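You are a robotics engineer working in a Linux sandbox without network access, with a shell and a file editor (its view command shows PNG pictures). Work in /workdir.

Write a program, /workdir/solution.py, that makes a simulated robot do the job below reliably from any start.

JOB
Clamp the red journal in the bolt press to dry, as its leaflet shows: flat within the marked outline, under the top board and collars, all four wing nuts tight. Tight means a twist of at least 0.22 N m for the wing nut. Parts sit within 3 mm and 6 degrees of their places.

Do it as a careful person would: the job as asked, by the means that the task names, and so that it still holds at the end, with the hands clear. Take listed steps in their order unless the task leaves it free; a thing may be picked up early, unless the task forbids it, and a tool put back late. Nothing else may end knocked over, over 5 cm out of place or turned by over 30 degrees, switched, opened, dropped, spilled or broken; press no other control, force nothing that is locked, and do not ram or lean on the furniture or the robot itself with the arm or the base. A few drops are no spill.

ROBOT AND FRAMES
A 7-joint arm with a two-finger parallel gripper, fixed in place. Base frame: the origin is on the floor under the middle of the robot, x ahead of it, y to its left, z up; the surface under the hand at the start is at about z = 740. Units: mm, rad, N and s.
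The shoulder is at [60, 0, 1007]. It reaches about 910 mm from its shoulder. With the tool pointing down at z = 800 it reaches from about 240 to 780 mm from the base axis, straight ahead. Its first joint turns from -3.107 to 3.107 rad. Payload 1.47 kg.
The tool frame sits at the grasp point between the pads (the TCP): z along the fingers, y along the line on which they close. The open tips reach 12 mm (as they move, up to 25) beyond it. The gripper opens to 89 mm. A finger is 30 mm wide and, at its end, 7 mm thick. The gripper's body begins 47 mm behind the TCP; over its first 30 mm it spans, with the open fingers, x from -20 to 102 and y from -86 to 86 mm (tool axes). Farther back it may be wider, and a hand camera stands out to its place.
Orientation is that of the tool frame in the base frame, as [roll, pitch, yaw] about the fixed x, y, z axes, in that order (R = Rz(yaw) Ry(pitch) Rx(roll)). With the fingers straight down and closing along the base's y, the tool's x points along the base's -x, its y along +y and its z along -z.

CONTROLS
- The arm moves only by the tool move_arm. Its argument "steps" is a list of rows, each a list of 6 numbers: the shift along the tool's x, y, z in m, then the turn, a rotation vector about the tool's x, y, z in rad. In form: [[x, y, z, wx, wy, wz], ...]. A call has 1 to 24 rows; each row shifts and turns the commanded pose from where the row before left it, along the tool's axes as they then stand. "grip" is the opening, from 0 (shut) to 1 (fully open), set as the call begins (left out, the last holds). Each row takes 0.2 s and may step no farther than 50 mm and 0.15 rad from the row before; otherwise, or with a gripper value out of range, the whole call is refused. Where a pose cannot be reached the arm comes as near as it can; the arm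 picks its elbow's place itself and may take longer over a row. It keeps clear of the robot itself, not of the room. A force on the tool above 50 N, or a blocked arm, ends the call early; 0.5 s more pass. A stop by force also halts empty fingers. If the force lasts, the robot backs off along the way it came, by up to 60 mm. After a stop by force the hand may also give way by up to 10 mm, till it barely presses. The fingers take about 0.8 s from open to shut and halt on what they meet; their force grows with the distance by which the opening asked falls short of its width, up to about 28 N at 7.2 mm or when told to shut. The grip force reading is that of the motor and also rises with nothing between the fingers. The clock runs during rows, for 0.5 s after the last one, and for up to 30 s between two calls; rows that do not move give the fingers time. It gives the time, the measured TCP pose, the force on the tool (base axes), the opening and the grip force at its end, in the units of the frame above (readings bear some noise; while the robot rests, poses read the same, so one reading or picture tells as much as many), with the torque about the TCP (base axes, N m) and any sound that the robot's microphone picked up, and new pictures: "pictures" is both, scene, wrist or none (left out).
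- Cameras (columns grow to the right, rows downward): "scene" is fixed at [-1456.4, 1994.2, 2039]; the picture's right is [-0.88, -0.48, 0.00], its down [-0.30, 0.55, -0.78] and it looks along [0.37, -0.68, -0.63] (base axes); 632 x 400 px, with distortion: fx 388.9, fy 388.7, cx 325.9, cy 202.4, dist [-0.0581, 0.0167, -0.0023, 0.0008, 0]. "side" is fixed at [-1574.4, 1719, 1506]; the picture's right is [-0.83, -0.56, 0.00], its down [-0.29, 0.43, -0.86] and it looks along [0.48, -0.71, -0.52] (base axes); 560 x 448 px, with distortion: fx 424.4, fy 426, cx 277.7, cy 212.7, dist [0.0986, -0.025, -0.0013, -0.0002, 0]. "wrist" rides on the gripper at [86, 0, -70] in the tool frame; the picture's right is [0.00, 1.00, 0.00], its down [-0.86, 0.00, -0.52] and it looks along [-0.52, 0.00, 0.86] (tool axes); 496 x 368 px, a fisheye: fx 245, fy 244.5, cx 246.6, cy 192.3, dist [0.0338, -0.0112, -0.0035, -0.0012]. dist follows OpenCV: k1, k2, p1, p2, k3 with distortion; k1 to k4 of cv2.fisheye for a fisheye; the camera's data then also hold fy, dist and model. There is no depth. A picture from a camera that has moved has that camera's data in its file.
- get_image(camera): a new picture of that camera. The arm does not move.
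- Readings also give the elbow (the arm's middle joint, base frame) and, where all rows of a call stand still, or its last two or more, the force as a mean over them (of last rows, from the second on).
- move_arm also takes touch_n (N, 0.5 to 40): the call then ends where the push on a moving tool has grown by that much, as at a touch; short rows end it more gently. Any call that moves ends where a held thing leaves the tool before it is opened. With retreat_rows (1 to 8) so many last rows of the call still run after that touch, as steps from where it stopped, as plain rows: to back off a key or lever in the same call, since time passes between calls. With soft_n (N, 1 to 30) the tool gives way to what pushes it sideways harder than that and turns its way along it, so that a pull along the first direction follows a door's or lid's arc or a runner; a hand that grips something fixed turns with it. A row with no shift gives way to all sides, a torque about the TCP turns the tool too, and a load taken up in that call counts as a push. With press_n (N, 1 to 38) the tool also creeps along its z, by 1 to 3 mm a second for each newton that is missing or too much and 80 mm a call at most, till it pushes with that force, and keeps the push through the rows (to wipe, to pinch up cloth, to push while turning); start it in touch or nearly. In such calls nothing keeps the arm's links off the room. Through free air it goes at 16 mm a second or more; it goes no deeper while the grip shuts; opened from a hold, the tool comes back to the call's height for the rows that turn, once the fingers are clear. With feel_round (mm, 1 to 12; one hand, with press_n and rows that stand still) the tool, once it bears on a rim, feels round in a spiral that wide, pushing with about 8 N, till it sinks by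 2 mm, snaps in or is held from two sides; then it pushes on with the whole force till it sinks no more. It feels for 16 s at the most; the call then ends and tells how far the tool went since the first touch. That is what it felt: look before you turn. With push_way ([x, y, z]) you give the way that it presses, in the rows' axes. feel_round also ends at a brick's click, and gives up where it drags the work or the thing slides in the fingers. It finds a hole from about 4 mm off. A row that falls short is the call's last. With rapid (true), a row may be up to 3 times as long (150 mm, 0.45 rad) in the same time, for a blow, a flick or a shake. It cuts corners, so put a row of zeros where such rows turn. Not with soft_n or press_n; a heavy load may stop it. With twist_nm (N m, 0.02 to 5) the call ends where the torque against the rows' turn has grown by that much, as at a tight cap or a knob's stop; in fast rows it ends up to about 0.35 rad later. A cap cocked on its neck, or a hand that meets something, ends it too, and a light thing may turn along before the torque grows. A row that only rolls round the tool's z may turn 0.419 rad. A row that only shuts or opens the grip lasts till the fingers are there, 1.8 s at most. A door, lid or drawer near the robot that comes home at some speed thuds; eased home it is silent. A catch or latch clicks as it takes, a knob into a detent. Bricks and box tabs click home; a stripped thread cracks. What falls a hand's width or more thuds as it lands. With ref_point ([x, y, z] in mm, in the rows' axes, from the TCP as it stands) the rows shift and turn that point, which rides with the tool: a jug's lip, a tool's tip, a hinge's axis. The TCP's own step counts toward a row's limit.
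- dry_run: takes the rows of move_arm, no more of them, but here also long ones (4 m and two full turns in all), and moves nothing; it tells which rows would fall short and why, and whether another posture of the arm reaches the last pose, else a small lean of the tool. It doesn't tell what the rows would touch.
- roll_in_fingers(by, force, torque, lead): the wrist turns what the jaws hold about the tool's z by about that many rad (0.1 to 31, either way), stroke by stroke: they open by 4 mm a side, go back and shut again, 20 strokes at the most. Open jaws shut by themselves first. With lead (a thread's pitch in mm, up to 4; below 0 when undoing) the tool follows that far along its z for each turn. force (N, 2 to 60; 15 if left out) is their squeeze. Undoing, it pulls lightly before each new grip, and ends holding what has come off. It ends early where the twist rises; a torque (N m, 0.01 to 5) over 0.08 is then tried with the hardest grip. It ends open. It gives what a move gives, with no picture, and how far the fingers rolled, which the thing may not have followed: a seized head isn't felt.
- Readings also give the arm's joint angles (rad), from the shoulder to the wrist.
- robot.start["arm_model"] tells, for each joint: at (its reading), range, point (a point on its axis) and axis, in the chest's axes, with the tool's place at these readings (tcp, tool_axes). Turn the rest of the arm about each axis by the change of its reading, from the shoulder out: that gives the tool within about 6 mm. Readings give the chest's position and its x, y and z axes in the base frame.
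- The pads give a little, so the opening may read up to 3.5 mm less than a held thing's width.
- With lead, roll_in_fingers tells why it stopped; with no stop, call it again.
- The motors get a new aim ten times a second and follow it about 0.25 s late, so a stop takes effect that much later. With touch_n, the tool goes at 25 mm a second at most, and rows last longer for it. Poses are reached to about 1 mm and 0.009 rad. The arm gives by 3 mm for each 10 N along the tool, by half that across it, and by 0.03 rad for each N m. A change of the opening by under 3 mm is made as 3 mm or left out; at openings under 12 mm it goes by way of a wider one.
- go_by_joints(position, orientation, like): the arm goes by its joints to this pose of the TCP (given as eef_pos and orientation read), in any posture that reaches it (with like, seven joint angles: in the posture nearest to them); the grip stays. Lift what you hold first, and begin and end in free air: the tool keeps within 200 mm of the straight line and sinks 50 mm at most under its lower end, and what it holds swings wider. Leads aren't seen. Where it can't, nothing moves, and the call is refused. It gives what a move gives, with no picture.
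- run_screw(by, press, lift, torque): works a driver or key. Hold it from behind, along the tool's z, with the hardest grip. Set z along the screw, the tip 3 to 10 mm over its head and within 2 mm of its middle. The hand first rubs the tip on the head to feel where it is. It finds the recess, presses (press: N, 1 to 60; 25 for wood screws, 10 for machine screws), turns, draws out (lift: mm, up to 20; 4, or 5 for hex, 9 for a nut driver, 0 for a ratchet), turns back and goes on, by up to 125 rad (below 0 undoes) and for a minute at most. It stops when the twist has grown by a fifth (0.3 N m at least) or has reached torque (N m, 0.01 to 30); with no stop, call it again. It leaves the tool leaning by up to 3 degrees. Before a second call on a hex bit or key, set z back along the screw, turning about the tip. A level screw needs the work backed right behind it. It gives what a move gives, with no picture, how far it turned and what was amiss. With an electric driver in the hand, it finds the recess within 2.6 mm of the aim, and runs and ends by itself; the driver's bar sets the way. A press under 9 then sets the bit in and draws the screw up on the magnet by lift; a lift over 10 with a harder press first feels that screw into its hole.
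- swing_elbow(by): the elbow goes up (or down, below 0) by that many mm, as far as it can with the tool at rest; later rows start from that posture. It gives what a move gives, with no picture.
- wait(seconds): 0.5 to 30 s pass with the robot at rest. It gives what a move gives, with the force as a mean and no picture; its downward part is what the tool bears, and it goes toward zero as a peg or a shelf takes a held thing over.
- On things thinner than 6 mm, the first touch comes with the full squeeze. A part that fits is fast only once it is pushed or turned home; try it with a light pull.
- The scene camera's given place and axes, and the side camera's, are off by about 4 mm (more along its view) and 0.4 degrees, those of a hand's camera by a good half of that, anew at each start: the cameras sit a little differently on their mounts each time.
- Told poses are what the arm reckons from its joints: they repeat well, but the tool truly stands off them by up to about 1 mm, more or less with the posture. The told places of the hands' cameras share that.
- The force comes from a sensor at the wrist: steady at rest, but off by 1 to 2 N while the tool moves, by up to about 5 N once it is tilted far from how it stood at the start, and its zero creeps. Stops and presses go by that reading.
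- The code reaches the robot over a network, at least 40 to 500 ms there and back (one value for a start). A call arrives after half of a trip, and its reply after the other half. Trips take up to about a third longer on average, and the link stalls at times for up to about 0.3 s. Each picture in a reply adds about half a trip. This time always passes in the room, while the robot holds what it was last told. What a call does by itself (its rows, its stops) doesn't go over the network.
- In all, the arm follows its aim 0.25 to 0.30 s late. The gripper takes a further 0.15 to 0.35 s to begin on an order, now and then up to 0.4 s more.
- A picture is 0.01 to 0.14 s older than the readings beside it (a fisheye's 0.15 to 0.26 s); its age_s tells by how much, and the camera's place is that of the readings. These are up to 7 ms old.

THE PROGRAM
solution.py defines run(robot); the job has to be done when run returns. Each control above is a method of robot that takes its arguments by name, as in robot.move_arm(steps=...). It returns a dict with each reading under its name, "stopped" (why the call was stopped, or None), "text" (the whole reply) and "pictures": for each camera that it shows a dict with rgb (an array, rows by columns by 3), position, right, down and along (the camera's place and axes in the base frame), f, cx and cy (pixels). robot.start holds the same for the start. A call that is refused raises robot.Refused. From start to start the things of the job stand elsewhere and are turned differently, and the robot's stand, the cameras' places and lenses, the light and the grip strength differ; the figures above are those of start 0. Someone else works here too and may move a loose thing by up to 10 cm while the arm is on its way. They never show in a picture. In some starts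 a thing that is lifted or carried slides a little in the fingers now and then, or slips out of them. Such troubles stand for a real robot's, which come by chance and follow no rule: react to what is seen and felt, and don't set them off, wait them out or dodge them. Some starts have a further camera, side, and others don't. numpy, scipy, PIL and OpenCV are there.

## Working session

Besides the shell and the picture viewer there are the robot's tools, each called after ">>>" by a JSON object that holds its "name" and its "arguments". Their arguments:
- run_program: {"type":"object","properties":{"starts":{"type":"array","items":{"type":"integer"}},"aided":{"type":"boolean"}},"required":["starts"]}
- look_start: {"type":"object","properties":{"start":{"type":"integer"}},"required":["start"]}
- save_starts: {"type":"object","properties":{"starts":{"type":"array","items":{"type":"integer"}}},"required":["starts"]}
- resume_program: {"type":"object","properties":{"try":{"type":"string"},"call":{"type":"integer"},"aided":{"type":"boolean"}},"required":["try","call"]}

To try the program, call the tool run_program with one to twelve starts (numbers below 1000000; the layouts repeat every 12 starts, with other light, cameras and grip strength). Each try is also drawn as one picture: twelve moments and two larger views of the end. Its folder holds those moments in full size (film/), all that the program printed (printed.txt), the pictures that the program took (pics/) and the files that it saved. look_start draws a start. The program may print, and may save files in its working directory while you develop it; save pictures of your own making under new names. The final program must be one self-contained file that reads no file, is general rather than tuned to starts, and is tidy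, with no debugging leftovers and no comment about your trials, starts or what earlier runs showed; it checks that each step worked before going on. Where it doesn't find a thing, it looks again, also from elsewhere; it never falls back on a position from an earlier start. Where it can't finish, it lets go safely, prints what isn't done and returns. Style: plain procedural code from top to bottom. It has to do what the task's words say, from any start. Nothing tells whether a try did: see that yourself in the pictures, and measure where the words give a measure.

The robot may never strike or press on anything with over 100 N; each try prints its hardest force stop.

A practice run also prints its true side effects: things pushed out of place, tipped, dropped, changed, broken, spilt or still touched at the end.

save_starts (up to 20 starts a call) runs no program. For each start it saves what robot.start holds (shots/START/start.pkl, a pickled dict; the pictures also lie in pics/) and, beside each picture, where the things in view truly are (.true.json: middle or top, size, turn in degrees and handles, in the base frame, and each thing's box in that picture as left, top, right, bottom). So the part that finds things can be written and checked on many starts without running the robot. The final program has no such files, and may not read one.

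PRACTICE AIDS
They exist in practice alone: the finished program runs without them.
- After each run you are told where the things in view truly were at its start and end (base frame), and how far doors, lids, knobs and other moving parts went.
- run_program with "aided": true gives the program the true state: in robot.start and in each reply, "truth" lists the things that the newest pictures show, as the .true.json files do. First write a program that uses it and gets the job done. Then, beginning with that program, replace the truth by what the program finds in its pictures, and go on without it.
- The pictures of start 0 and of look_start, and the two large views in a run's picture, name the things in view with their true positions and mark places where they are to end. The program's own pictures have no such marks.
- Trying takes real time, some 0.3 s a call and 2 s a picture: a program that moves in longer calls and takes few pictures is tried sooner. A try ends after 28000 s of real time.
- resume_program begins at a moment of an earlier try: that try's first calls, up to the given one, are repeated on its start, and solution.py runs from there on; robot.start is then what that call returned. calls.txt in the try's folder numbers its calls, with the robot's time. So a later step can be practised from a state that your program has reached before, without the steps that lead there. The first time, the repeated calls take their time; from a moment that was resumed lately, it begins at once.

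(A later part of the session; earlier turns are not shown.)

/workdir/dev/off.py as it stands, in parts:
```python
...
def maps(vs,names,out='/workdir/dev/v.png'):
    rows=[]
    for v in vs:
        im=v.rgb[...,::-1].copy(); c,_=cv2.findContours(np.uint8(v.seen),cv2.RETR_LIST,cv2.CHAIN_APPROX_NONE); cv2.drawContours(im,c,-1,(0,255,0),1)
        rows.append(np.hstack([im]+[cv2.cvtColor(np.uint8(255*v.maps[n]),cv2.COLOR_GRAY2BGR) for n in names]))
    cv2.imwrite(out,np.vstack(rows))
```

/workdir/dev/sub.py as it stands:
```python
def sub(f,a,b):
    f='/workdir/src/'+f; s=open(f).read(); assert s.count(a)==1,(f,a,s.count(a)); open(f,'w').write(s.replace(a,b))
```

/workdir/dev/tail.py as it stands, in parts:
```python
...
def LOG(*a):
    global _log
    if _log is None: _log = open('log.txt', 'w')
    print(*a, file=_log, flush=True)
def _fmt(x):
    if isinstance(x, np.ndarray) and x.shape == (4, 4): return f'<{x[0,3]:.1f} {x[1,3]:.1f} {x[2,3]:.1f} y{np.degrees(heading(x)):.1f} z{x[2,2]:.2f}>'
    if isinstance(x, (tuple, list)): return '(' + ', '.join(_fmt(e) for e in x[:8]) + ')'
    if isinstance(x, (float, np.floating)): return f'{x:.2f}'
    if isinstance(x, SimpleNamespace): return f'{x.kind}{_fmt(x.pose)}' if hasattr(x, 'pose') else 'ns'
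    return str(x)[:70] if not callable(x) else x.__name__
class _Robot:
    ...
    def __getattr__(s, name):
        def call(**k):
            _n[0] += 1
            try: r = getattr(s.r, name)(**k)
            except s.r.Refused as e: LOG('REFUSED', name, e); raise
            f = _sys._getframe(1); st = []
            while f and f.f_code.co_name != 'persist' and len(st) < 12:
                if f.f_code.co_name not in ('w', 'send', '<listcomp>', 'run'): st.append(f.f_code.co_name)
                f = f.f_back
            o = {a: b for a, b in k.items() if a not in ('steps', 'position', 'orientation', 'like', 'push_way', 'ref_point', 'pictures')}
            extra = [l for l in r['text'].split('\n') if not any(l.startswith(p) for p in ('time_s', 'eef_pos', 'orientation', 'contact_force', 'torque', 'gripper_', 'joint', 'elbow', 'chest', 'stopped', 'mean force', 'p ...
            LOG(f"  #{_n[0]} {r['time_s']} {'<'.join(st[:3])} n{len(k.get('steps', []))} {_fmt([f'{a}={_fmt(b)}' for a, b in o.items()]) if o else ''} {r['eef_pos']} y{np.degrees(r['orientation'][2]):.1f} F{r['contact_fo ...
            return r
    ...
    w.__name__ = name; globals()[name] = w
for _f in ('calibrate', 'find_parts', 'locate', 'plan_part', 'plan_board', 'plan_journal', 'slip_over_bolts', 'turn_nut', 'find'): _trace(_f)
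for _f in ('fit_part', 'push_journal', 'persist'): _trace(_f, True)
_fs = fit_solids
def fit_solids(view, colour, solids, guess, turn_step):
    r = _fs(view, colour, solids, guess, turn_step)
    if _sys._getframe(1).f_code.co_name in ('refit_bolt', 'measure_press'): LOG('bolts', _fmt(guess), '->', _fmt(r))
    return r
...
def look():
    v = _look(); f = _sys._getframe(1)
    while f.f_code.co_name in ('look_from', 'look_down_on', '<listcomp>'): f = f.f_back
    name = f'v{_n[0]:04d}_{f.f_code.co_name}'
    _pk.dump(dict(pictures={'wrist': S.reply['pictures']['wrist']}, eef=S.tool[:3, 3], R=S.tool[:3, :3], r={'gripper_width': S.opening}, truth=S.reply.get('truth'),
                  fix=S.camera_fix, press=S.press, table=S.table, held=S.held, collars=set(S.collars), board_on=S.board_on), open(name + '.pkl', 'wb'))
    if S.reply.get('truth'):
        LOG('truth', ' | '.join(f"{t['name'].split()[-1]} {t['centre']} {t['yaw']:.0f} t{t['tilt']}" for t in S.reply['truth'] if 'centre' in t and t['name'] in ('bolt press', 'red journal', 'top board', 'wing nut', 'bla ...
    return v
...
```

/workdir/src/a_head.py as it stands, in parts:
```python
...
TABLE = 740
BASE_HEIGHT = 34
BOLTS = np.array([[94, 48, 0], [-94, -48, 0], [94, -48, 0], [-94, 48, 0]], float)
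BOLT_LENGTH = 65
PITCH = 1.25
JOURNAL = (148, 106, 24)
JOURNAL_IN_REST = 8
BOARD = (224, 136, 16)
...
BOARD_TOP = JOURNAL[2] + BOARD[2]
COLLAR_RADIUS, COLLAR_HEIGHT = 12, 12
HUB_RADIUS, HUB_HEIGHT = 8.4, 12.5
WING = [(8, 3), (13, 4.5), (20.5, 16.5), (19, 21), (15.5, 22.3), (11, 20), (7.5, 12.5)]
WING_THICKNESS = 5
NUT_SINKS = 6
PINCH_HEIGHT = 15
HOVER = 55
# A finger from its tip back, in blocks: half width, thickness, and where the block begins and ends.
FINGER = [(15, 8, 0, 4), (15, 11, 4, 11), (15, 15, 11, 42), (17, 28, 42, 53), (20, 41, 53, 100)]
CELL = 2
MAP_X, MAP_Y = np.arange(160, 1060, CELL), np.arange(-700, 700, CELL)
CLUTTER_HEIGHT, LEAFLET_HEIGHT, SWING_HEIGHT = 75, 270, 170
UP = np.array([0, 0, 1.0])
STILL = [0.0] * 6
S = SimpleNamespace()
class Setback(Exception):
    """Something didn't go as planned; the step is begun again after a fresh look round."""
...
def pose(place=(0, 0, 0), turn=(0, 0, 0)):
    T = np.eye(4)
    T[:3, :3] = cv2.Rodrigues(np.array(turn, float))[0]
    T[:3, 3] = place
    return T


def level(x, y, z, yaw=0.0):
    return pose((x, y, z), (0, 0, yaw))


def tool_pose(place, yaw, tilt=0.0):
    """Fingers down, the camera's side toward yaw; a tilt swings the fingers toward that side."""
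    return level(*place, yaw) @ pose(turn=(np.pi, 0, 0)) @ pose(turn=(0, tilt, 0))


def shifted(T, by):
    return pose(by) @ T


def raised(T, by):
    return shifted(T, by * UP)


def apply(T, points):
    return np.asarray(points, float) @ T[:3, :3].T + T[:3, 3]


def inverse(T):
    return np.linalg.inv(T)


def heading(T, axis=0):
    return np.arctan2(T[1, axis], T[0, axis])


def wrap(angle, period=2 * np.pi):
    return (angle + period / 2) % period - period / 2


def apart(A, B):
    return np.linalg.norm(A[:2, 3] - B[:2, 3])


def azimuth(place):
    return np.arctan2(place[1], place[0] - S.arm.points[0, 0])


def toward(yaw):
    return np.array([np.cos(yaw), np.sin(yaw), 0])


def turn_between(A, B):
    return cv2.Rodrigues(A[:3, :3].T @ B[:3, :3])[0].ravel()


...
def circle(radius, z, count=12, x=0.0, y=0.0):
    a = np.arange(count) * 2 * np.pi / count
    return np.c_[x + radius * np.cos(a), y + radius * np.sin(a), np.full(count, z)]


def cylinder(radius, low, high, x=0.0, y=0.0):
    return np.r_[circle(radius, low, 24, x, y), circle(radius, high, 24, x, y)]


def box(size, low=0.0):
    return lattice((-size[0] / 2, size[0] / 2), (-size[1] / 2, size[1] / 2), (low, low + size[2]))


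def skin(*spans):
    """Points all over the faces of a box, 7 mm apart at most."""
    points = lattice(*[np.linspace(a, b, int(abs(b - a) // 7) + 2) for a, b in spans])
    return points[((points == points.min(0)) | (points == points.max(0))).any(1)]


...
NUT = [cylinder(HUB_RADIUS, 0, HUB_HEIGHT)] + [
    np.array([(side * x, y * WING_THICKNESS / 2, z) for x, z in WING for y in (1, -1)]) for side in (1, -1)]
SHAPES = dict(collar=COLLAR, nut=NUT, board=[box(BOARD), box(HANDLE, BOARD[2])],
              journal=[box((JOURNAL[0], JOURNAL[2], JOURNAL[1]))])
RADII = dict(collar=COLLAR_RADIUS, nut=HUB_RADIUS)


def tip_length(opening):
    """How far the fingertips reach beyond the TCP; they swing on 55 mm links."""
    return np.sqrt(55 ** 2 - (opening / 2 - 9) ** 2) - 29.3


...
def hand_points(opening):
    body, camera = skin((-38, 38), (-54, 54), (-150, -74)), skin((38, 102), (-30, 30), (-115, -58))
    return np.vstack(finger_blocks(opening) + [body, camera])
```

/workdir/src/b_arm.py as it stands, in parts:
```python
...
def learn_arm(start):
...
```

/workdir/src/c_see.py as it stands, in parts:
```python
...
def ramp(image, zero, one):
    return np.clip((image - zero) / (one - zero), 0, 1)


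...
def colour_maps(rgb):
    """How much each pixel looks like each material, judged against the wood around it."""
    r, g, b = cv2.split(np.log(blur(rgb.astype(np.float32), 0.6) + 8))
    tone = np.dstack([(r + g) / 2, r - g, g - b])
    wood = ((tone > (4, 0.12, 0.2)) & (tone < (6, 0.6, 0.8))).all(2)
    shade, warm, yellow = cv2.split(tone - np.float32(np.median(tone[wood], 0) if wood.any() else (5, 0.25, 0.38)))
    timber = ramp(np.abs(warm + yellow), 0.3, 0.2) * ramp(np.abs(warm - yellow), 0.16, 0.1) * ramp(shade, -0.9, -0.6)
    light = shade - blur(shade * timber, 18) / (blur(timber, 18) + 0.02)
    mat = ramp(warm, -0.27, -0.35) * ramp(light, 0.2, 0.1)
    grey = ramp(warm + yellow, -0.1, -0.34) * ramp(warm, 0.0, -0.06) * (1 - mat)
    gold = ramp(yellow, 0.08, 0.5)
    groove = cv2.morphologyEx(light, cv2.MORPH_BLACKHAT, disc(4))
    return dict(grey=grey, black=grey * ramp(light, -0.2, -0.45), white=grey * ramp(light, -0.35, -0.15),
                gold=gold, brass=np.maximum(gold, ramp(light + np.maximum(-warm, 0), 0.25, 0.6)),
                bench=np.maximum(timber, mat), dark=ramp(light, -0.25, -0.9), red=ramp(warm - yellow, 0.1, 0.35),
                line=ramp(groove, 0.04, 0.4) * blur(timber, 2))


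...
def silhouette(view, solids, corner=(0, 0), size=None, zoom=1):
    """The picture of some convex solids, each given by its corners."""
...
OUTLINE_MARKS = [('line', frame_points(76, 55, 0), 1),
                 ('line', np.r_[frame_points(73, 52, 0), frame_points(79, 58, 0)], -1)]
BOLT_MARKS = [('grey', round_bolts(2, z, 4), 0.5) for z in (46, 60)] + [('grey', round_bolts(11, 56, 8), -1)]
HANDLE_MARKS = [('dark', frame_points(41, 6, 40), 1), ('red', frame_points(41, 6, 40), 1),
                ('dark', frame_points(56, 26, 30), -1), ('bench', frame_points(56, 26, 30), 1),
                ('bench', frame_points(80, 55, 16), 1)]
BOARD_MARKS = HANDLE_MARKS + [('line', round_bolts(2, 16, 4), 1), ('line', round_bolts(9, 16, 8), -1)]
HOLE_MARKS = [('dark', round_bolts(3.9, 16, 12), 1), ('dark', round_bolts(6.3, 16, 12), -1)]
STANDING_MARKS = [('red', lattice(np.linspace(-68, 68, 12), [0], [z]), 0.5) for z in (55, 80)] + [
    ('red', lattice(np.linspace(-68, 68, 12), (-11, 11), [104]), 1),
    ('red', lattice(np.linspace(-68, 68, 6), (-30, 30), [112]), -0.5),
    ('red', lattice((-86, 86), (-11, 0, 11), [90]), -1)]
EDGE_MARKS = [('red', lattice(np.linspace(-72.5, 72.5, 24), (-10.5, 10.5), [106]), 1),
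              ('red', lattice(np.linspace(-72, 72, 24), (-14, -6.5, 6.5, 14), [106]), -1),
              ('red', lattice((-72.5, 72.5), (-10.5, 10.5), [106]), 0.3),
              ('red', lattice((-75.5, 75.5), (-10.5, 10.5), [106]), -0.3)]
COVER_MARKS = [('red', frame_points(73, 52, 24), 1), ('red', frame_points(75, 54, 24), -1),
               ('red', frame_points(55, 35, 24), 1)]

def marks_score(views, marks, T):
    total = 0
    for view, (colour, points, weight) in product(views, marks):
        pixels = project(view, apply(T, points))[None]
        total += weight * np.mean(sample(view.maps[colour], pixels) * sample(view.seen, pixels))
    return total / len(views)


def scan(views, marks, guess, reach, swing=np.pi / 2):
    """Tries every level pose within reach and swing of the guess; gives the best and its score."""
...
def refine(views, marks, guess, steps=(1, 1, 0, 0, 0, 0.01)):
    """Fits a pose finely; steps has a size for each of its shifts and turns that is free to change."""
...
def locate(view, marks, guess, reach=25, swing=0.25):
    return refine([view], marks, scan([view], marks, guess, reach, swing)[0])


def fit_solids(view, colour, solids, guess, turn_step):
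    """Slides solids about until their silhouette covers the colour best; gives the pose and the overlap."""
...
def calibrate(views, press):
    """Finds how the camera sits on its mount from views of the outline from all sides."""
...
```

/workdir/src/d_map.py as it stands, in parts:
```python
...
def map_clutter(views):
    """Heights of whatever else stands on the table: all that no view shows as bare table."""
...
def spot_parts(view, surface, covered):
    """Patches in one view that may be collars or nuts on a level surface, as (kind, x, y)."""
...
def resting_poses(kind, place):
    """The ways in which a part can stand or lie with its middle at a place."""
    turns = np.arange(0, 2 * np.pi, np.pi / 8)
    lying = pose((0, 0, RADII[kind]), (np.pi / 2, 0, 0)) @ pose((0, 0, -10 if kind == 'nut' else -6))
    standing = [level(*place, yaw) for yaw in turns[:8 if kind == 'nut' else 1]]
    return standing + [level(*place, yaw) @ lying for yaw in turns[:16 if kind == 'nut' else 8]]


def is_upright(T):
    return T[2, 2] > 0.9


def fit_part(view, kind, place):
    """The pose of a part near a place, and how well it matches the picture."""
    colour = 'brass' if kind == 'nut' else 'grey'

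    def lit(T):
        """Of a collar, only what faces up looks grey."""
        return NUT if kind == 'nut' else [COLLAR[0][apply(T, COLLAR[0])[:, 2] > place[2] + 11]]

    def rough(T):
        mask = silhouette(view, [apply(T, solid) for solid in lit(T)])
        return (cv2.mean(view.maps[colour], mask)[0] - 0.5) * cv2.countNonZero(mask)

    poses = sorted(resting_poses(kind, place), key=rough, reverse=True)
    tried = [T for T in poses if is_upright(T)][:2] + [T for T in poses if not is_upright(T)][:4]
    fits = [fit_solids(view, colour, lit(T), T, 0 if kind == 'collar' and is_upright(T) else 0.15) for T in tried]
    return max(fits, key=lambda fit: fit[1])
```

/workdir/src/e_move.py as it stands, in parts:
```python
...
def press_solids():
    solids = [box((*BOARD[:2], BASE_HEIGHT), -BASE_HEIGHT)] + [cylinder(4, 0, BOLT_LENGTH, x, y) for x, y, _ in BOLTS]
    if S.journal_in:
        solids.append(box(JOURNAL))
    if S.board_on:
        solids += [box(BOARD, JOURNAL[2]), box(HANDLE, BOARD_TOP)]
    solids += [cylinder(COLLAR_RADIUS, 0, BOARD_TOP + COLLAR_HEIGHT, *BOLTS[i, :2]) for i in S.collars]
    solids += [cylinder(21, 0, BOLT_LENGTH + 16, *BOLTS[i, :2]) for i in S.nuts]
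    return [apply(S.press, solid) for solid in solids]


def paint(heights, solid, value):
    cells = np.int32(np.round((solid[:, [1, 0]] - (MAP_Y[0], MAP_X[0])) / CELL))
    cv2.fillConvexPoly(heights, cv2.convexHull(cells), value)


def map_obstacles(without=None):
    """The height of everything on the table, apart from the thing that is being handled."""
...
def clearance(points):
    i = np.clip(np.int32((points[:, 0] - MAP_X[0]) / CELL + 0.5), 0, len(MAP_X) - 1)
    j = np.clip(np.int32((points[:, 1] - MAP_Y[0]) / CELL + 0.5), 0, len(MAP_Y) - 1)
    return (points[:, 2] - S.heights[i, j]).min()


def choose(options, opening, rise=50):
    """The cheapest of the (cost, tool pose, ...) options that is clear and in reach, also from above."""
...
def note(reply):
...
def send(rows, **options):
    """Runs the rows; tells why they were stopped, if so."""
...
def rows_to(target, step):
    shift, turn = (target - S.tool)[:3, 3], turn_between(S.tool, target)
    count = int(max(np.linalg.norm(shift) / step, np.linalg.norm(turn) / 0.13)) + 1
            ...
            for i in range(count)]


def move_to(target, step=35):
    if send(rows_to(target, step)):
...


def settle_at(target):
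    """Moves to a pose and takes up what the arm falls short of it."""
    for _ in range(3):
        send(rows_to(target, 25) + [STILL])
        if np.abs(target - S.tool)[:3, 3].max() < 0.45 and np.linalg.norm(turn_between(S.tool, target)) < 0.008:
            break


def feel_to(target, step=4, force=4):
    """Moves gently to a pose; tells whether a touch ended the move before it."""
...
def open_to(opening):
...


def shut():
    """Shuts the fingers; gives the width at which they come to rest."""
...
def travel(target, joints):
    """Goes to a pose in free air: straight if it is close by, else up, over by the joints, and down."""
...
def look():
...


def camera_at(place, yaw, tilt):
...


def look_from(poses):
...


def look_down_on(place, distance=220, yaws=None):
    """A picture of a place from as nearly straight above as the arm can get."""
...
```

```bash
cd /workdir && cp -r src src_old1 && cat dev/sub.py && python3 - <<'EOF'
exec(open('/workdir/dev/sub.py').read())
sub('a_head.py', "COLLAR_RADIUS, COLLAR_HEIGHT = 12, 12\n", "COLLAR_RADIUS, COLLAR_HEIGHT = 12, 12\nCOLLAR_TOP = BOARD_TOP + COLLAR_HEIGHT\n")
sub('a_head.py', "PINCH_HEIGHT = 15\n", "PINCH_HEIGHT = 15\nTWIST = 0.3\n")
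sub('c_see.py', """    groove = cv2""", """    brass = np.maximum(gold, ramp(light + np.maximum(-warm, 0), 0.25, 0.6))
    groove = cv2""")
sub('c_see.py', "gold=gold, brass=np.maximum(gold, ramp(light + np.maximum(-warm, 0), 0.25, 0.6)),", "gold=gold, brass=brass, metal=np.maximum(grey, brass),")
sub('c_see.py', """

def marks_score(""", """COLLAR_MARKS = [('black', circle(8.5, COLLAR_TOP, 16), 1)]
HUB_MARKS = [('gold', circle(6.3, HUB_HEIGHT, 16), 1)]


def marks_score(""")
sub('d_map.py', '''    """The ways in which a part can stand or lie with its middle at a place."""
    turns = np.arange(0, 2 * np.pi, np.pi / 8)
    lying = pose((0, 0, RADII[kind]), (np.pi / 2, 0, 0)) @ pose((0, 0, -10 if kind == 'nut' else -6))
    standing = [level(*place, yaw) for yaw in turns[:8 if kind == 'nut' else 1]]
    return standing + [level(*place, yaw) @ lying for yaw in turns[:16 if kind == 'nut' else 8]]
''', '''    """The ways in which a part can rest with its middle over a place, each turned all round."""
    ways = []
    for tip, roll in RESTING[kind]:
        T = pose(turn=(tip, 0, 0)) @ level(0, 0, -MIDDLES[kind], roll)
        T = raised(T, -apply(T, np.vstack(SHAPES[kind]))[:, 2].min())
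        ways.append([level(*place, yaw) @ T for yaw in np.arange(0, 2 * np.pi if tip else np.pi, np.pi / 8)])
    return ways
''')
sub('d_map.py', '''    poses = sorted(resting_poses(kind, place), key=rough, reverse=True)
    tried = [T for T in poses if is_upright(T)][:2] + [T for T in poses if not is_upright(T)][:4]
''', '''    tried = [T for poses in resting_poses(kind, place) for T in sorted(poses, key=rough)[-2:]]
''')
sub('a_head.py', "RADII = dict(collar=COLLAR_RADIUS, nut=HUB_RADIUS)\n", """MIDDLES = dict(collar=6, nut=10)
# How a part can rest: the tip of its axis from upright, and its roll about that axis.
RESTING = dict(collar=[(0, 0), (1.57, 0)], nut=[(0, 0), (1.57, 0), (1.57, 0.3), (1.57, -0.3), (2.12, 0)])
""")
EOF
cat > src/f_find.py <<'EOF'
# ---------------------------------------------------------------- finding things

def survey():
    """Pictures of the whole table; every round takes them from other places."""
    shift_x, shift_y = ((0, 0), (20, 110), (10, -110))[S.surveys % 3]
    S.surveys += 1
    open_to(0)
    stations = [(420, 0, 0.3), (420, 280, 0.3), (660, 280, 0.5), (660, 0, 0.5), (640, -300, 0.5), (420, -300, 0.3)]
    return [look_from([camera_at((x + shift_x - back, y + shift_y, S.table + 390), np.arctan2(y, 900), tilt)
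                       for back in (0, 60, 120)]) for x, y, tilt in stations]


def find(views, marks, height, least, name):
    place, score = scan(views, marks, level(560, -40, height), 460)
    if score < least:
        raise Setback(f"the {name} isn't to be seen")
    return place


def find_press(views):
    height = S.table + BASE_HEIGHT
    if S.board_on:
        place = raised(find(views, HANDLE_MARKS, height + JOURNAL[2], 2, 'press'), -JOURNAL[2])
    else:
        place = find(views, BOLT_MARKS + OUTLINE_MARKS, height, 0.35, 'press')
    end_for_end = abs(wrap(heading(place) - heading(S.press))) > np.pi / 2
    S.press = place @ level(0, 0, 0, np.pi * end_for_end)


def nut_solids(bolt, yaw):
    return [apply(level(*BOLTS[bolt, :2], S.nuts[bolt].height, yaw), solid) for solid in NUT]


def fittings(bolts):
    """What shows of some bolts and of the collars and nuts on them, in the press's frame."""
    solids = []
    for bolt in bolts:
        x, y, _ = BOLTS[bolt]
        shank = cylinder(4, BOARD_TOP + 1 if S.board_on else 21, BOLT_LENGTH - 2.5, x, y)
        solids.append(np.r_[shank, circle(3, BOLT_LENGTH, 24, x, y)])
        if bolt in S.collars:
            solids.append(circle(COLLAR_RADIUS, COLLAR_TOP, 24, x, y))
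        if bolt in S.nuts:
            solids += nut_solids(bolt, S.nuts[bolt].yaw)
    return solids


def new_nut(height):
    """The record of a nut on a bolt; its height and its wings' yaw are in the press's frame."""
    return SimpleNamespace(height=height, yaw=0.0, offset=np.zeros(3), started=False)


def inspect_bolt(view, bolt):
    """Notes whether a bolt bears a collar and a nut, and how that nut's wings stand."""
    foot = S.press @ pose(BOLTS[bolt])
    nut = S.nuts.pop(bolt, new_nut(BOLT_LENGTH - NUT_SINKS))

    def match(yaw):
        return cv2.mean(view.maps['brass'], silhouette(view, [apply(S.press, s) for s in nut_solids(bolt, yaw)]))[0]

    if marks_score([view], HUB_MARKS, raised(foot, nut.height)) > (0.1 if nut.started else 0.3):
        S.nuts[bolt] = nut
        nut.yaw = max(np.arange(0, np.pi, 0.05), key=match)
    elif marks_score([view], COLLAR_MARKS, foot) > 0.35:
        S.collars.add(bolt)
    else:
        S.collars.discard(bolt)


def fit_press(view):
    if S.board_on:
        S.press = raised(scan([view], HANDLE_MARKS, raised(S.press, JOURNAL[2]), 20, 0.15)[0], -JOURNAL[2])
        S.press, _ = fit_solids(view, 'metal', fittings(range(4)), S.press, 0.02)
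        for bolt in range(4):
            inspect_bolt(view, bolt)
    else:
        S.press, _ = scan([view], BOLT_MARKS, S.press, 20, 0.15)
    S.press, overlap = fit_solids(view, 'metal' if S.nuts else 'grey', fittings(range(4)), S.press, 0.02)
    if overlap < 0.4:
        raise Setback("the press isn't where it was")


def measure_press():
    """Looks at the press from above, places it by its bolts and notes what they bear; gives the picture."""
    view = look_down_on(S.press[:3, 3] + 30 * UP, 210, heading(S.press) + np.array([0.5, -0.5]) * np.pi)
    fit_press(view)
    map_obstacles()
    return view


def middle_of(part):
    return apply(part.pose, (0, 0, MIDDLES[part.kind]))


def find_parts(views):
    """All loose collars and nuts, on the table or on the top board."""
    top = S.press[2, 3] + BOARD_TOP
    corners = [apply(S.press, cylinder(13, BOARD_TOP, BOLT_LENGTH + 16, x, y)) for x, y, _ in BOLTS]

    def on_board(x, y):
        place = apply(inverse(S.press), (x, y, top))[:2]
        return (np.abs(place) < np.array(BOARD[:2]) / 2).all() and np.hypot(*(BOLTS[:, :2] - place).T).min() > 20

    sightings = []
    for view in views:
        spots = [(*spot, S.table) for spot in spot_parts(view, S.table, silhouette(view, press_solids()))]
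        if S.board_on:
            spots += [(*spot, top) for spot in spot_parts(view, top, silhouette(view, corners)) if on_board(*spot[1:])]
        sightings += [(view, kind, np.array(place)) for kind, *place in spots]
    parts = []
    for view, kind, place in sorted(sightings, key=lambda seen: np.linalg.norm(seen[0].camera[:3, 3] - seen[2])):
        if all(np.linalg.norm(middle_of(part)[:2] - place[:2]) > 16 for part in parts):
            T, overlap = fit_part(view, kind, place)
            if overlap > 0.55:
                parts.append(SimpleNamespace(kind=kind, pose=T, floor=place[2]))
    return parts


def take_stock():
    """Finds everything anew."""
    views = survey()
    S.clutter = map_clutter(views)
    find_press(views)
    S.loose = []
    if not S.journal_in:
        S.rest = find(views, STANDING_MARKS, S.table + JOURNAL_IN_REST, 0.6, 'standing journal')
        S.loose.append(SimpleNamespace(kind='journal', pose=S.rest))
    if not S.board_on:
        S.loose.append(SimpleNamespace(kind='board', pose=find(views, BOARD_MARKS, S.table, 2.5, 'top board')))
    paint(S.clutter, apply(S.rest, box((190, 110, 0))), 0)
    paint(S.clutter, apply(S.press, box((260, 170, 0))), 0)
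    map_obstacles()
    if S.calibrated:
        measure_press()
    S.loose += find_parts(views)
    map_obstacles()


def loose(kind):
    things = [thing for thing in S.loose if thing.kind == kind]
    if not things:
        raise Setback(f'no {kind} is to be seen')
    return things


def measure_bench():
    """Feels the height of the press's base, and calibrates the camera on the outline."""
    middle = S.press[:3, 3]
    views = [look_from([camera_at(middle + (100 - 50 * tilt) * toward(yaw) + 220 * UP, yaw, tilt)
                        for tilt in (0, 0.2, 0.4)]) for yaw in azimuth(middle) + np.array([2.35, 0.8, -0.8, -2.35])]
    press, miss = calibrate(views, S.press)
    if miss > 0.5:
        S.camera_fix = np.eye(4)
        raise Setback("the outline isn't seen clearly")
    tool, joints = choose([(abs(turn), tool_pose(middle + (tip_length(0) + 12) * UP, azimuth(middle) + turn))
                           for turn in np.arange(-2, 2.1, 0.5)], [0])
    travel(raised(tool, 50), joints)
    move_to(tool)
    if not feel_to(raised(tool, -25), step=1.5, force=3):
        raise Setback("the press isn't under the fingers")
    press[2, 3] = S.tool[2, 3] - tip_length(0)
    move_to(raised(tool, 50))
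    S.table = press[2, 3] - BASE_HEIGHT
    S.press = calibrate(views, press)[0]
    S.calibrated = True


EOF
cat > src/g_hand.py <<'EOF'
# ---------------------------------------------------------------- picking up and putting down

def grasp(cost, point, floor, yaw, tilt, width, inset=15):
    """An option to close on a point, with the fingers' lowest corner at the floor's height.

    The point lies inset from the pads' edge; in a tilted hand it lies as far into their corner as it can.
    """
    height, side = point[2] - floor, 1 if tilt >= 0 else -1
    if tilt:
        inset = height * np.tan(np.pi / 4 - abs(tilt))
    tool = tool_pose(point - height * UP - side * inset * toward(yaw), yaw, tilt)
    return cost, tool @ pose((15 * side, 0, -tip_length(width))), width


def hover_over(thing, plan, refit, hover):
    """Plans a grasp, and places the thing anew from just above it till the plan stays the same."""
    for attempt in range(5):
        map_obstacles(without=thing)
        planned = plan(thing)
        above = raised(planned.tool, hover)
        if attempt and apart(above, S.tool) < 8 and np.linalg.norm(turn_between(above, S.tool)) < 0.15:
            return planned
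        map_obstacles()
        open_to(planned.opening)
        travel(above, planned.joints)
        refit(thing, look())
    raise Setback(f"the {thing.kind} doesn't stay in one place")


def hold(kind, grip, opening, joints):
    """Notes what the shut fingers hold, and its pose in the tool's frame."""
    corners = np.vstack(SHAPES[kind])
    S.held = SimpleNamespace(kind=kind, grip=grip, width=S.opening, opening=opening, origin=S.tool, joints=joints,
                             points=apply(grip, skin(*zip(corners.min(0), corners.max(0)))))


def pick_up(thing, plan, refit, hover):
    """Takes a thing and lifts it; gives the grasp as it was planned."""
    planned = hover_over(thing, plan, refit, hover)
    tool, lying = planned.tool, not is_upright(thing.pose)
    if abs(S.opening - planned.opening) > 3:
        open_to(planned.opening)
    settle_at(raised(tool, 30))
    if feel_to(tool) and S.tool[2, 3] > tool[2, 3] + 2.5:
        raise Setback(f'the fingers met something on their way down to the {thing.kind}')
    if lying:
        # A part on its side is low: feel the floor, then leave room for the tips to swing out as they shut.
        feel_to(raised(tool, -9), step=1.2, force=3)
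        swing = tip_length(planned.widths[1]) - tip_length(planned.opening)
        tool = raised(tool, S.tool[2, 3] + swing + 0.5 - tool[2, 3])
    settle_at(tool)
    grip = inverse(tool) @ thing.pose
    grip[::2, 3] += (inverse(S.tool) @ tool)[::2, 3]
    if not planned.widths[0] <= shut() <= planned.widths[1]:
        raise Setback(f"the fingers didn't close on the {thing.kind}")
    hold(thing.kind, grip, planned.opening, planned.joints)
    S.loose = [other for other in S.loose if other is not thing]
    map_obstacles()
    move_to(raised(S.tool, 45), step=12)
    return planned


def refit_held(marks, steps):
    """Measures how the held thing sits in the fingers now."""
    view = look()
    guesses = [S.tool @ S.held.grip @ pose((0, 0, sunk)) for sunk in (0, -6, -12)]
    T, score = max((refine([view], marks, guess, steps) for guess in guesses), key=lambda fit: fit[1])
    if score < 0.25:
        raise Setback(f'the {S.held.kind} has shifted too far in the fingers')
    S.held.grip = inverse(S.tool) @ T


def let_go():
    open_to(S.held.opening)
    move_to(raised(S.tool, 45), step=20)


def set_down(tool, joints):
    """Lowers the held thing till it rests, lets go, and gives its pose."""
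    travel(raised(tool, 50), joints)
    if not (feel_to(raised(tool, 10), step=5) or feel_to(raised(tool, -10), step=1.5, force=3)):
        raise Setback(f'nothing bears the {S.held.kind}')
    resting = S.tool @ S.held.grip
    let_go()
    return resting


def resting_on(spot, tool):
    """The tool's pose, shifted so that the held part just rests on a spot."""
    part = tool @ S.held.grip
    x, y, _ = apply(part, (0, 0, MIDDLES[S.held.kind]))
    return shifted(tool, spot - (x, y, apply(part, np.vstack(SHAPES[S.held.kind]))[:, 2].min()))


def free_spots():
    """Places on the table, within easy reach, with room all round; as (room, place)."""
    room = cv2.distanceTransform(np.uint8(S.heights < S.table + 1), cv2.DIST_L2, 3) * CELL
    return [(min(room[i, j], 110), np.array([MAP_X[i], MAP_Y[j], S.table]))
            for i, j in product(range(0, len(MAP_X), 20), range(0, len(MAP_Y), 20))
            if room[i, j] > 55 and 420 < np.hypot(MAP_X[i], MAP_Y[j]) < 660]


def put_aside():
    """Puts the held part down in a free spot, the same way up as it was picked, lying so that it points outward."""
    kind, part = S.held.kind, S.held.origin @ S.held.grip
    pointing = heading(S.held.origin) if is_upright(part) else heading(part, 2)
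    options = [(np.linalg.norm(spot - part[:3, 3]) / 250 - room / 60 + 0.5 * abs(turn),
                resting_on(spot, level(0, 0, 0, azimuth(spot) + turn - pointing) @ S.held.origin))
               for room, spot in free_spots() for turn in np.arange(-3, 3.1, 0.5)]
    resting = set_down(*choose(options, [round(S.opening), S.held.opening]))
    S.loose.append(SimpleNamespace(kind=kind, pose=resting, floor=S.table))


def stand_up():
    """Swings a part that lay on its side upright, and stands it on the top board or the table."""
    kind, axis = S.held.kind, S.held.grip[:3, 2]
    places = [(abs(x) / 50 + abs(turn), apply(S.press, (x, 42 * side, BOARD_TOP)), heading(S.press) - side * 1.57 + turn)
              for side in (1, -1) for x in (0, -30, 30) for turn in (0, -0.35, 0.35)]
    taken = [middle_of(part) for part in S.loose]
    places = [place for place in places if all(np.linalg.norm(place[1] - other) > 60 for other in taken)]
    places += [(4 - room / 60, spot, azimuth(spot) + turn) for room, spot in free_spots() for turn in (-1, 1)]
    upright = np.arctan2(axis[0], -axis[2])
    options = [(cost + 3 * (upright - tilt), resting_on(spot, tool_pose((0, 0, 0), yaw, tilt)), spot[2])
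               for (cost, spot, yaw), tilt in product(places, (1.65, 1.52, 1.39, 1.27)) if 0 < upright - tilt < 0.65]
    tool, joints, floor = choose(options, [round(S.opening), S.held.opening])
    resting = set_down(tool, joints)
    S.loose.append(SimpleNamespace(kind=kind, pose=level(*resting[:2, 3], floor, heading(resting)), floor=floor))


def part_grasps(part):
    """Grasps that serve to mount a part or to stand it up, and grasps that only serve to fetch it."""
    T, floor, nut = part.pose, part.floor + 2, part.kind == 'nut'
    span = heading(T)
    if is_upright(T) and nut:
        best = [grasp(0, apply(T, (0, 0, 19)), part.floor + PINCH_HEIGHT, span + flip, 0, 4) for flip in (0, np.pi)]
        holds = [(span, 9, 17), (span + np.pi / 2, 17, 41)]
    elif is_upright(T):
        yaws = azimuth(T[:3, 3]) + np.arange(-7, 8) * np.pi / 8
        best = [grasp(0, apply(T, (0, 0, 9)), floor, yaw, 0, 24) for yaw in yaws]
        holds = [(yaw, 9, 24) for yaw in yaws[4:11]]
    else:
        along, width, inset = (17, 41, 10) if nut else (6, 24, 4)
        best = [grasp(0, apply(T, (0, 0, along)), floor, heading(T, 2), 0, width, inset)]
        holds = [(heading(T, 2), along, width), (span, MIDDLES[part.kind], 22 if nut else 12)]
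    leans = product((0, np.pi), (0, 0.3, 0.55, 0.8, 1.0), (0, -0.2, 0.2))
    return best, [grasp(abs(tilt) + 2 * abs(skew), apply(T, (0, 0, along)), floor, yaw + flip + skew, tilt, width)
                  for (yaw, along, width), (flip, tilt, skew) in product(holds, leans)]


def plan_part(part):
    """The best grasp on a collar or nut: one fit to mount it, else to stand it up, else to fetch it nearer."""
    best, others = part_grasps(part)
    for purpose, options in (('mount' if is_upright(part.pose) else 'stand up', best), ('fetch', others)):
        for gap, width in product((16, 8), sorted({option[2] for option in options}, reverse=True)):
            opening = max(width + gap, 22)
            try:
                tool, joints, _ = choose([option for option in options if option[2] == width], [width, opening], HOVER)
            except Setback:
                continue
            widths = (width - 2, width + 3) if purpose == 'mount' else (width - 11, width + 4)
            return SimpleNamespace(tool=tool, joints=joints, widths=widths, opening=opening, purpose=purpose)
    raise Setback(f'no clear way to grasp the {part.kind}')


def refit_part(part, view):
    T, overlap = fit_part(view, part.kind, [*middle_of(part)[:2], part.floor])
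    if overlap < 0.55:
        raise Setback(f"the {part.kind} isn't where it was")
    part.pose = T


def times_tried(part):
    return sum(apart(part.pose, earlier) < 15 for earlier in S.tried)


def take_part(kind):
    """Ends with a collar or nut held upright in an upright hand."""
    part = min(loose(kind), key=lambda part: apart(part.pose, S.press) + 200 * times_tried(part))
    if times_tried(part):
        # The map of the clutter is coarse: close to the part, leave it to the sense of touch.
        near = np.hypot(MAP_X[:, None] - part.pose[0, 3], MAP_Y - part.pose[1, 3]) < 35 + 20 * times_tried(part)
        S.clutter[near & (S.clutter <= CLUTTER_HEIGHT)] = 0
    S.tried.append(part.pose)
    for _ in range(6):
        purpose = pick_up(part, plan_part, refit_part, HOVER).purpose
        if purpose == 'mount':
            return
        if purpose == 'stand up':
            stand_up()
        else:
            put_aside()
        part = S.loose[-1]
    raise Setback(f"the {kind} won't stand upright")


EOF
cat > src/h_job.py <<'EOF'
# ---------------------------------------------------------------- the journal

def plan_journal(journal):
    edge = apply(journal.pose, (0, 0, JOURNAL[1]))
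    options = [grasp(0, edge, edge[2] - 20, heading(journal.pose) + flip, 0, 24) for flip in (0, np.pi)]
    tool, joints, _ = choose(options, [50], 70)
    return SimpleNamespace(tool=tool, joints=joints, widths=(20, 27), opening=50)


def refit_journal(journal, view):
    T, score = locate(view, EDGE_MARKS, journal.pose, 30, 0.3)
    if score < 0.7:
        raise Setback("the journal isn't where it was")
    journal.pose = S.rest = T


def lay_journal():
    """Sets the journal's spine on the far line of the outline, and lets its front edge down on a finger."""
    pick_up(loose('journal')[0], plan_journal, refit_journal, 70)
    options = []
    for side, flip, slope in product((0, np.pi), (0, np.pi), (0.66, 0.78, 0.56)):
        near = S.press @ level(0, 0, 0, side)
        spine = near @ pose((0, 2 - JOURNAL[1] / 2, 0), (slope - np.pi / 2, 0, 0))
        tool = spine @ level(0, -JOURNAL[2] / 2, 0, flip) @ inverse(S.held.grip)
        fingertip = apply(tool, (0, -32 * np.sign(tool[2, 1]), tip_length(50)))
        low = shifted(tool, apply(near, (0, JOURNAL[1] / 2 - 6, 3)) - fingertip)
        options.append((4 * abs(slope - 0.66), low, tool, near[:3, 1]))
    low, joints, tool, outward = choose(options, [50], 70)
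    travel(raised(tool, 70), joints)
    look()
    if feel_to(raised(tool, 20)) or not feel_to(raised(tool, -12), step=1.5, force=3):
        raise Setback("the journal didn't meet the base where it should")
    open_to(50)
    S.journal_in = True
    feel_to(low, step=3, force=8)
    move_to(shifted(S.tool, 32 * outward), step=3)
    move_to(raised(S.tool, 60))
    map_obstacles()


def push_journal(spot, normal, proud, beyond):
    """Pushes a side of the journal that stands proud back to its line, or beyond, with the shut fingers' edges."""
    line = apply(S.press, spot + FINGER[0][0] * normal + (14 + tip_length(0)) * UP)
    way = S.press[:3, :3] @ normal
    yaw = np.arctan2(way[1], way[0])
    S.journal_in = False
    map_obstacles()
    S.journal_in = True
    start, joints = choose([(0, tool_pose(line + (proud + 5) * way, yaw + turn)) for turn in (0, np.pi)], [0], 70)
    map_obstacles()
    travel(raised(start, 70), joints)
    move_to(raised(start, 24))
    if not feel_to(start):
        feel_to(shifted(start, -(proud + 5 + beyond) * way), step=1.5, force=6)
        move_to(shifted(S.tool, 4 * way))
    move_to(raised(S.tool, 70))


def square_journal():
    """Nudges the journal till it lies evenly within the outline."""
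    open_to(0)
    half_x, half_y = JOURNAL[0] / 2, JOURNAL[1] / 2
    sides = [(np.array([x, side * half_y, 0]), np.array([0, side, 0])) for side in (1, -1) for x in (-42, 42)]
    sides += [(np.array([side * half_x, 0, 0]), np.array([side, 0, 0])) for side in (1, -1)]
    corners, beyond, pushed = box(JOURNAL), np.full(len(sides), 0.3), None
    for nudge in range(12):
        journal, score = locate(measure_press(), COVER_MARKS, S.press, 50, 0.6)
        if score < 1.3:
            raise Setback("the journal doesn't lie flat on the base")
        off = inverse(S.press) @ journal
        if np.abs(apply(off, corners) - corners).max() < 1.2 + 0.06 * nudge:
            return
        proud = [(apply(off, spot) - spot) @ normal for spot, normal in sides]
        if pushed is not None:
            beyond[pushed] += np.clip(0.8 * proud[pushed], -1, 1.5)
        pushed = int(np.argmax(proud))
        spot, normal = sides[pushed]
        if pushed < 4 and proud[pushed ^ 1] > 0.6 * proud[pushed]:
            spot = spot * (0, 1, 0)
        push_journal(spot, normal, proud[pushed] + 15 * abs(off[1, 0]), beyond[pushed])
    raise Setback("the journal won't stay within the outline")


# ---------------------------------------------------------------- board and collars

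def slip_over_bolts(tool, depth):
    """Lowers the held thing from over the bolts' tips, where tool has it, by depth; tells whether it went on."""
    settle_at(raised(tool, 7))
    feel_to(raised(S.tool, -7 - depth - 3), step=2)
    for _ in range(2):
        if tool[2, 3] - S.tool[2, 3] < depth - 2:
            send([STILL] * 3, press_n=8, feel_round=4, push_way=(-S.tool[2, :3]).tolist())
    return tool[2, 3] - S.tool[2, 3] > 0.6 * depth


def plan_board(board):
    middle = apply(board.pose, (0, 0, BOARD[2] + 20))
    options = [grasp(2 * abs(tilt), middle, middle[2] - 16, heading(board.pose) + flip, tilt, 20)
               for flip in (0, np.pi) for tilt in (0, 0.2, 0.4, 0.6, -0.2)]
    tool, joints, _ = choose(options, [20, 44], 90)
    return SimpleNamespace(tool=tool, joints=joints, widths=(16, 23), opening=44)


def refit_board(board, view):
    rough, score = scan([view], BOARD_MARKS, board.pose, 30, 0.3)
    board.pose, holes = locate(view, HOLE_MARKS, rough, 6, 0.05)
    if score < 2 or holes < 0.2:
        raise Setback("the top board isn't where it was")


def put_board_on():
    pick_up(loose('board')[0], plan_board, refit_board, 90)
    places = [S.press @ level(0, 0, BOLT_LENGTH, flip) for flip in (0, np.pi)]
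    tool, joints, place = choose([(0, place @ inverse(S.held.grip), place) for place in places], [20, 44], 30)
    travel(raised(tool, 30), joints)
    for _ in range(2):
        refit_held(HOLE_MARKS, (1, 1, 2, 0, 0, 0.01))
        if slip_over_bolts(place @ inverse(S.held.grip), BOLT_LENGTH - JOURNAL[2]):
            S.board_on = True
            let_go()
            return
        move_to(raised(tool, 30))
    raise Setback("the top board didn't go over the bolts")


def bolt_tip(bolt):
    return apply(S.press, BOLTS[bolt] + BOLT_LENGTH * UP)


def check_bolt(bolt):
    """Gives the press's pose by one bolt, which must bear what it bore before."""
    view, before = look(), (bolt in S.collars, bolt in S.nuts)
    press, overlap = fit_solids(view, 'metal' if bolt in S.nuts else 'grey', fittings([bolt]), S.press, 0)
    inspect_bolt(view, bolt)
    if overlap < 0.45 or apart(press, S.press) > 8 or before != (bolt in S.collars, bolt in S.nuts):
        raise Setback("the bolt isn't as it was")
    return press


def aim_at_bolt(bolt, yaws, openings):
    """Brings the held part over a bolt and places that bolt anew; gives the tool's pose with the part on its tip."""
    def over(yaw):
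        tool = tool_pose((0, 0, 0), yaw)
        return shifted(tool, bolt_tip(bolt) - (tool @ S.held.grip)[:3, 3])

    tool, joints = choose([(0, over(yaw)) for yaw in yaws], openings, 40)
    travel(raised(tool, 40), joints)
    S.press = check_bolt(bolt)
    return over(heading(tool))


def put_collar_on(bolt):
    take_part('collar')
    yaws = azimuth(bolt_tip(bolt)) + np.arange(-2, 2.1, 0.5)
    for _ in range(2):
        if slip_over_bolts(aim_at_bolt(bolt, yaws, [24, 40]), BOLT_LENGTH - BOARD_TOP):
            S.collars.add(bolt)
            let_go()
            map_obstacles()
            return
        move_to(raised(S.tool, 30))
    raise Setback("the collar didn't go over its bolt")


# ---------------------------------------------------------------- wing nuts

def roll(angle, step, **options):
    count = int(abs(angle) / step) + 1
    return send([[0, 0, 0, 0, 0, angle / count]] * count, **options)


def twist():
    """The torque that resists a clockwise turn."""
    return S.reply['torque'][2]


def stroke_start(bolt):
    """The yaw from which a half turn clockwise is best made."""
    over = bolt_tip(bolt) + (tip_length(50) + 2) * UP

    def room(start):
        return min(clearance(apply(tool_pose(over, yaw), hand_points(52))) for yaw in start - np.linspace(0, np.pi, 9))

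    return max(azimuth(over) + np.pi / 2 + np.array([0, 0.5, -0.5]), key=lambda start: min(room(start), 1))


def pinch_nut(bolt):
    """Shuts the fingers on the wings of a nut that is on its bolt.

    Gives the angle that a stroke from here may have, and the torque read with the fingers still open.
    """
    nut, start = S.nuts[bolt], stroke_start(bolt)
    yaw = start + wrap(heading(S.press) + nut.yaw - start + 1, np.pi) - 1
    tool = tool_pose(apply(S.press, BOLTS[bolt] + nut.offset + (nut.height + PINCH_HEIGHT + tip_length(4)) * UP), yaw)
    open_to(52)
    if apart(tool, S.tool) > 5 or S.tool[2, 3] > tool[2, 3] + 5:
        if S.tool[2, 3] < tool[2, 3] + 30:
            move_to(raised(S.tool, 45))
        travel(raised(tool, 45), choose([(0, tool)], [52], 45)[1])
        felt = nut.yaw
        check_bolt(bolt)
        if abs(wrap(nut.yaw - felt, np.pi)) > 0.3:
            return pinch_nut(bolt)
        nut.yaw = felt
        feel_to(tool, step=5)
    else:
        roll(0.5 - (yaw - heading(S.tool) + 0.5) % (2 * np.pi), 0.41)
    settle_at(tool)
    zero = twist()
    if not 2 < shut() < 8:
        raise Setback("the fingers didn't close on the nut's wings")
    return yaw - start + np.pi, zero


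def start_nut(bolt):
    """Sets a nut on its bolt, unless one sits there, and turns it till the thread holds it against a pull."""
    if bolt in S.nuts:
        pinch_nut(bolt)
        del S.nuts[bolt]
        hold('nut', pose((0, 0, PINCH_HEIGHT + tip_length(4)), (np.pi, 0, 0)), 22, S.joints)
    else:
        take_part('nut')
    for _ in range(3):
        if apart(S.tool, pose(bolt_tip(bolt))) > 5 or (S.tool @ S.held.grip)[2, 3] > bolt_tip(bolt)[2]:
            if not slip_over_bolts(aim_at_bolt(bolt, [stroke_start(bolt)], [4]), NUT_SINKS):
                move_to(raised(S.tool, 30))
                continue
        axis = apply(inverse(S.tool), bolt_tip(bolt))
        roll(np.pi, 0.145, press_n=5, ref_point=[axis[0], axis[1], 0])
        seated = S.tool
        if feel_to(raised(seated, 5), step=1):
            nut = S.nuts[bolt] = new_nut((seated @ S.held.grip)[2, 3] - S.press[2, 3])
            nut.yaw, nut.started = heading(seated) - heading(S.press), True
            move_to(seated)
            open_to(52)
            map_obstacles()
            return
        move_to(raised(S.tool, 30))
    raise Setback("the nut didn't take the thread")


def turn_nut(bolt, step):
    """One stroke of about half a turn, or till the nut is tight; gives the angle and whether it is tight."""
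    angle, zero = pinch_nut(bolt)
    nut, before = S.nuts[bolt], S.tool
    if twist() - zero < TWIST:
        roll(angle, step, twist_nm=max(TWIST - (twist() - zero), 0.1))
    turned = (heading(before) - heading(S.tool) + 1) % (2 * np.pi) - 1
    nut.yaw, nut.height = heading(S.tool) - heading(S.press), nut.height - PITCH * turned / (2 * np.pi)
    if turned > 2.5:
        axis = apply(inverse(S.press), (before + S.tool)[:3, 3] / 2) - BOLTS[bolt]
        nut.offset += 0.7 * (axis - nut.offset) * (1, 1, 0)
    return turned, twist() - zero > 0.9 * TWIST


def run_nut_down(bolt):
    """Turns a nut down till it is just clear of its collar, so that it can't tilt the board."""
    for _ in range(20):
        if S.nuts[bolt].height < COLLAR_TOP + 2:
            return
        if turn_nut(bolt, 0.2)[1]:
            break
    raise Setback("the nut doesn't run down its bolt")


def tighten_nuts():
    """Goes round the nuts crosswise, a stroke for each, till none of them gives any more."""
    firm = 0
    for stroke in range(80):
        turned, tight = turn_nut(stroke % 4, 0.04)
        firm = firm + 1 if tight and turned < 0.15 else int(tight)
        if firm > 4:
            return
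        if S.nuts[stroke % 4].height < COLLAR_TOP - 4:
            break
    raise Setback("a nut doesn't come tight")


EOF
cat > src/x_run.py <<'EOF'
# ---------------------------------------------------------------- the job

def begin(robot):
    vars(S).clear()
    vars(S).update(robot=robot, held=None, camera_fix=np.eye(4), calibrated=False, surveys=0, tried=[], table=TABLE,
                   press=np.eye(4), journal_in=False, board_on=False, collars=set(), nuts={})
    note(robot.start)
    learn_arm(robot.start)
    S.lens = apply(inverse(S.tool), robot.start['pictures']['wrist']['position'])
    S.heights = np.full((len(MAP_X), len(MAP_Y)), S.table + 115, np.float32)


def free_hand():
    """Puts down or lets go of whatever is in the fingers, and lifts the hand clear."""
    if S.held:
        move_to(raised(S.tool, 30))
        if S.held.kind in MIDDLES:
            put_aside()
        else:
            set_down(S.held.origin, S.held.joints)
    else:
        if S.opening > 2 and S.reply['gripper_force'] > 10:
            open_to(min(S.opening + 16, 89))
        move_to(raised(S.tool, 45))


def work():
    """Does what is left of the job, in the leaflet's order."""
    take_stock()
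    if not S.calibrated:
        measure_bench()
    if not S.journal_in:
        lay_journal()
    if not S.board_on:
        square_journal()
        put_board_on()
        take_stock()
    for bolt in range(4):
        if bolt not in S.collars:
            put_collar_on(bolt)
    for bolt in range(4):
        if bolt not in S.nuts or not S.nuts[bolt].started:
            start_nut(bolt)
        run_nut_down(bolt)
    tighten_nuts()
    free_hand()
    open_to(0)
    measure_press()
    if len(S.nuts) < 4:
        raise Setback('a nut is missing')


def left_to_do():
    steps = [('laying the journal in the press', S.journal_in), ('putting the top board on', S.board_on),
             ('putting on all collars', len(S.collars) == 4), ('putting on all wing nuts', len(S.nuts) == 4),
             ('tightening the wing nuts', False)]
    return [step for step, done in steps if not done]


def run(robot):
    begin(robot)
    least_left, fruitless = np.inf, 0
    while fruitless < 8:
        try:
            if S.surveys:
                free_hand()
            work()
            print('The journal is clamped and all four wing nuts are tight.')
            return
        except (Setback, robot.Refused) as setback:
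            print(f'Setback: {setback}.')
        left = 10 - S.journal_in - S.board_on - len(S.collars) - len(S.nuts)
        least_left, fruitless = (left, 0) if left < least_left else (least_left, fruitless + 1)
    try:
        free_hand()
    except (Setback, robot.Refused):
        print('The hand could not be moved clear.')
    print('Not done:', '; '.join(left_to_do()) + '.')
EOF
python3 - <<'EOF'
exec(open('/workdir/dev/sub.py').read())
sub('e_move.py', """    for _ in range(3):
        send(rows_to(target, 25)""", """    for _ in range(2):
        send(rows_to(target, 25)""")
sub('e_move.py', "cylinder(COLLAR_RADIUS, 0, BOARD_TOP + COLLAR_HEIGHT, *BOLTS[i, :2])", "cylinder(COLLAR_RADIUS, 0, COLLAR_TOP, *BOLTS[i, :2])")
t=open('/workdir/dev/tail.py').read()
t=t.replace("f.f_code.co_name != 'persist'","f.f_code.co_name not in ('work', 'run')")
t=t.replace("('fit_part', 'push_journal', 'persist')","('fit_part', 'push_journal', 'turn_nut', 'start_nut', 'put_collar_on', 'run_nut_down', 'work', 'check_bolt', 'free_hand')").replace("'slip_over_bolts', 'turn_nut', 'find'","'slip_over_bolts', 'find'")
t=t.replace("in ('refit_bolt', 'measure_press')","in ('check_bolt', 'fit_press')")
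t=t.replace("f'{x.kind}{_fmt(x.pose)}' if hasattr(x, 'pose') else 'ns'","f'{x.kind}{_fmt(x.pose)}' if hasattr(x, 'pose') else f'{_fmt(x.tool)} o{x.opening} {getattr(x, \"purpose\", \"\")}' if hasattr(x, 'tool') else 'ns'")
t=t.replace("('look_from', 'look_down_on', '<listcomp>')","('look_from', 'look_down_on', '<listcomp>', 'w')")
t=t.replace("board_on=S.board_on)","board_on=S.board_on, nuts=S.nuts)")
t=t.replace("    if S.reply.get('truth'):\n","    if S.nuts: LOG('nuts', {b: (round(float(n.height), 1), round(float(np.degrees(n.yaw + heading(S.press))) % 180), n.offset[:2].round(1).tolist()) for b, n in S.nuts.items()})\n    if S.reply.get('truth'):\n")
open('/workdir/dev/tail.py','w').write(t)
EOF
dev/mk.sh && python3 -m pyflakes solution.py 2>/dev/null | head; sed -n 1,200p dev/tail.py | grep -n "_trace\|co_name" | cut -c1-200
```

```text
def sub(f,a,b):
    f='/workdir/src/'+f; s=open(f).read(); assert s.count(a)==1,(f,a,s.count(a)); open(f,'w').write(s.replace(a,b))
26:            while f and f.f_code.co_name not in ('work', 'run') and len(st) < 12:
27:                if f.f_code.co_name not in ('w', 'send', '<listcomp>', 'run'): st.append(f.f_code.co_name)
34:def _trace(name, show_args=False):
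43:for _f in ('calibrate', 'find_parts', 'locate', 'plan_part', 'plan_board', 'plan_journal', 'slip_over_bolts', 'find'): _trace(_f)
44:for _f in ('fit_part', 'push_journal', 'turn_nut', 'start_nut', 'put_collar_on', 'run_nut_down', 'work', 'check_bolt', 'free_hand'): _trace(_f, True)
48:    if _sys._getframe(1).f_code.co_name in ('check_bolt', 'fit_press'): LOG('bolts', _fmt(guess), '->', _fmt(r))
56:    while f.f_code.co_name in ('look_from', 'look_down_on', '<listcomp>', 'w'): f = f.f_back
57:    name = f'v{_n[0]:04d}_{f.f_code.co_name}'
```

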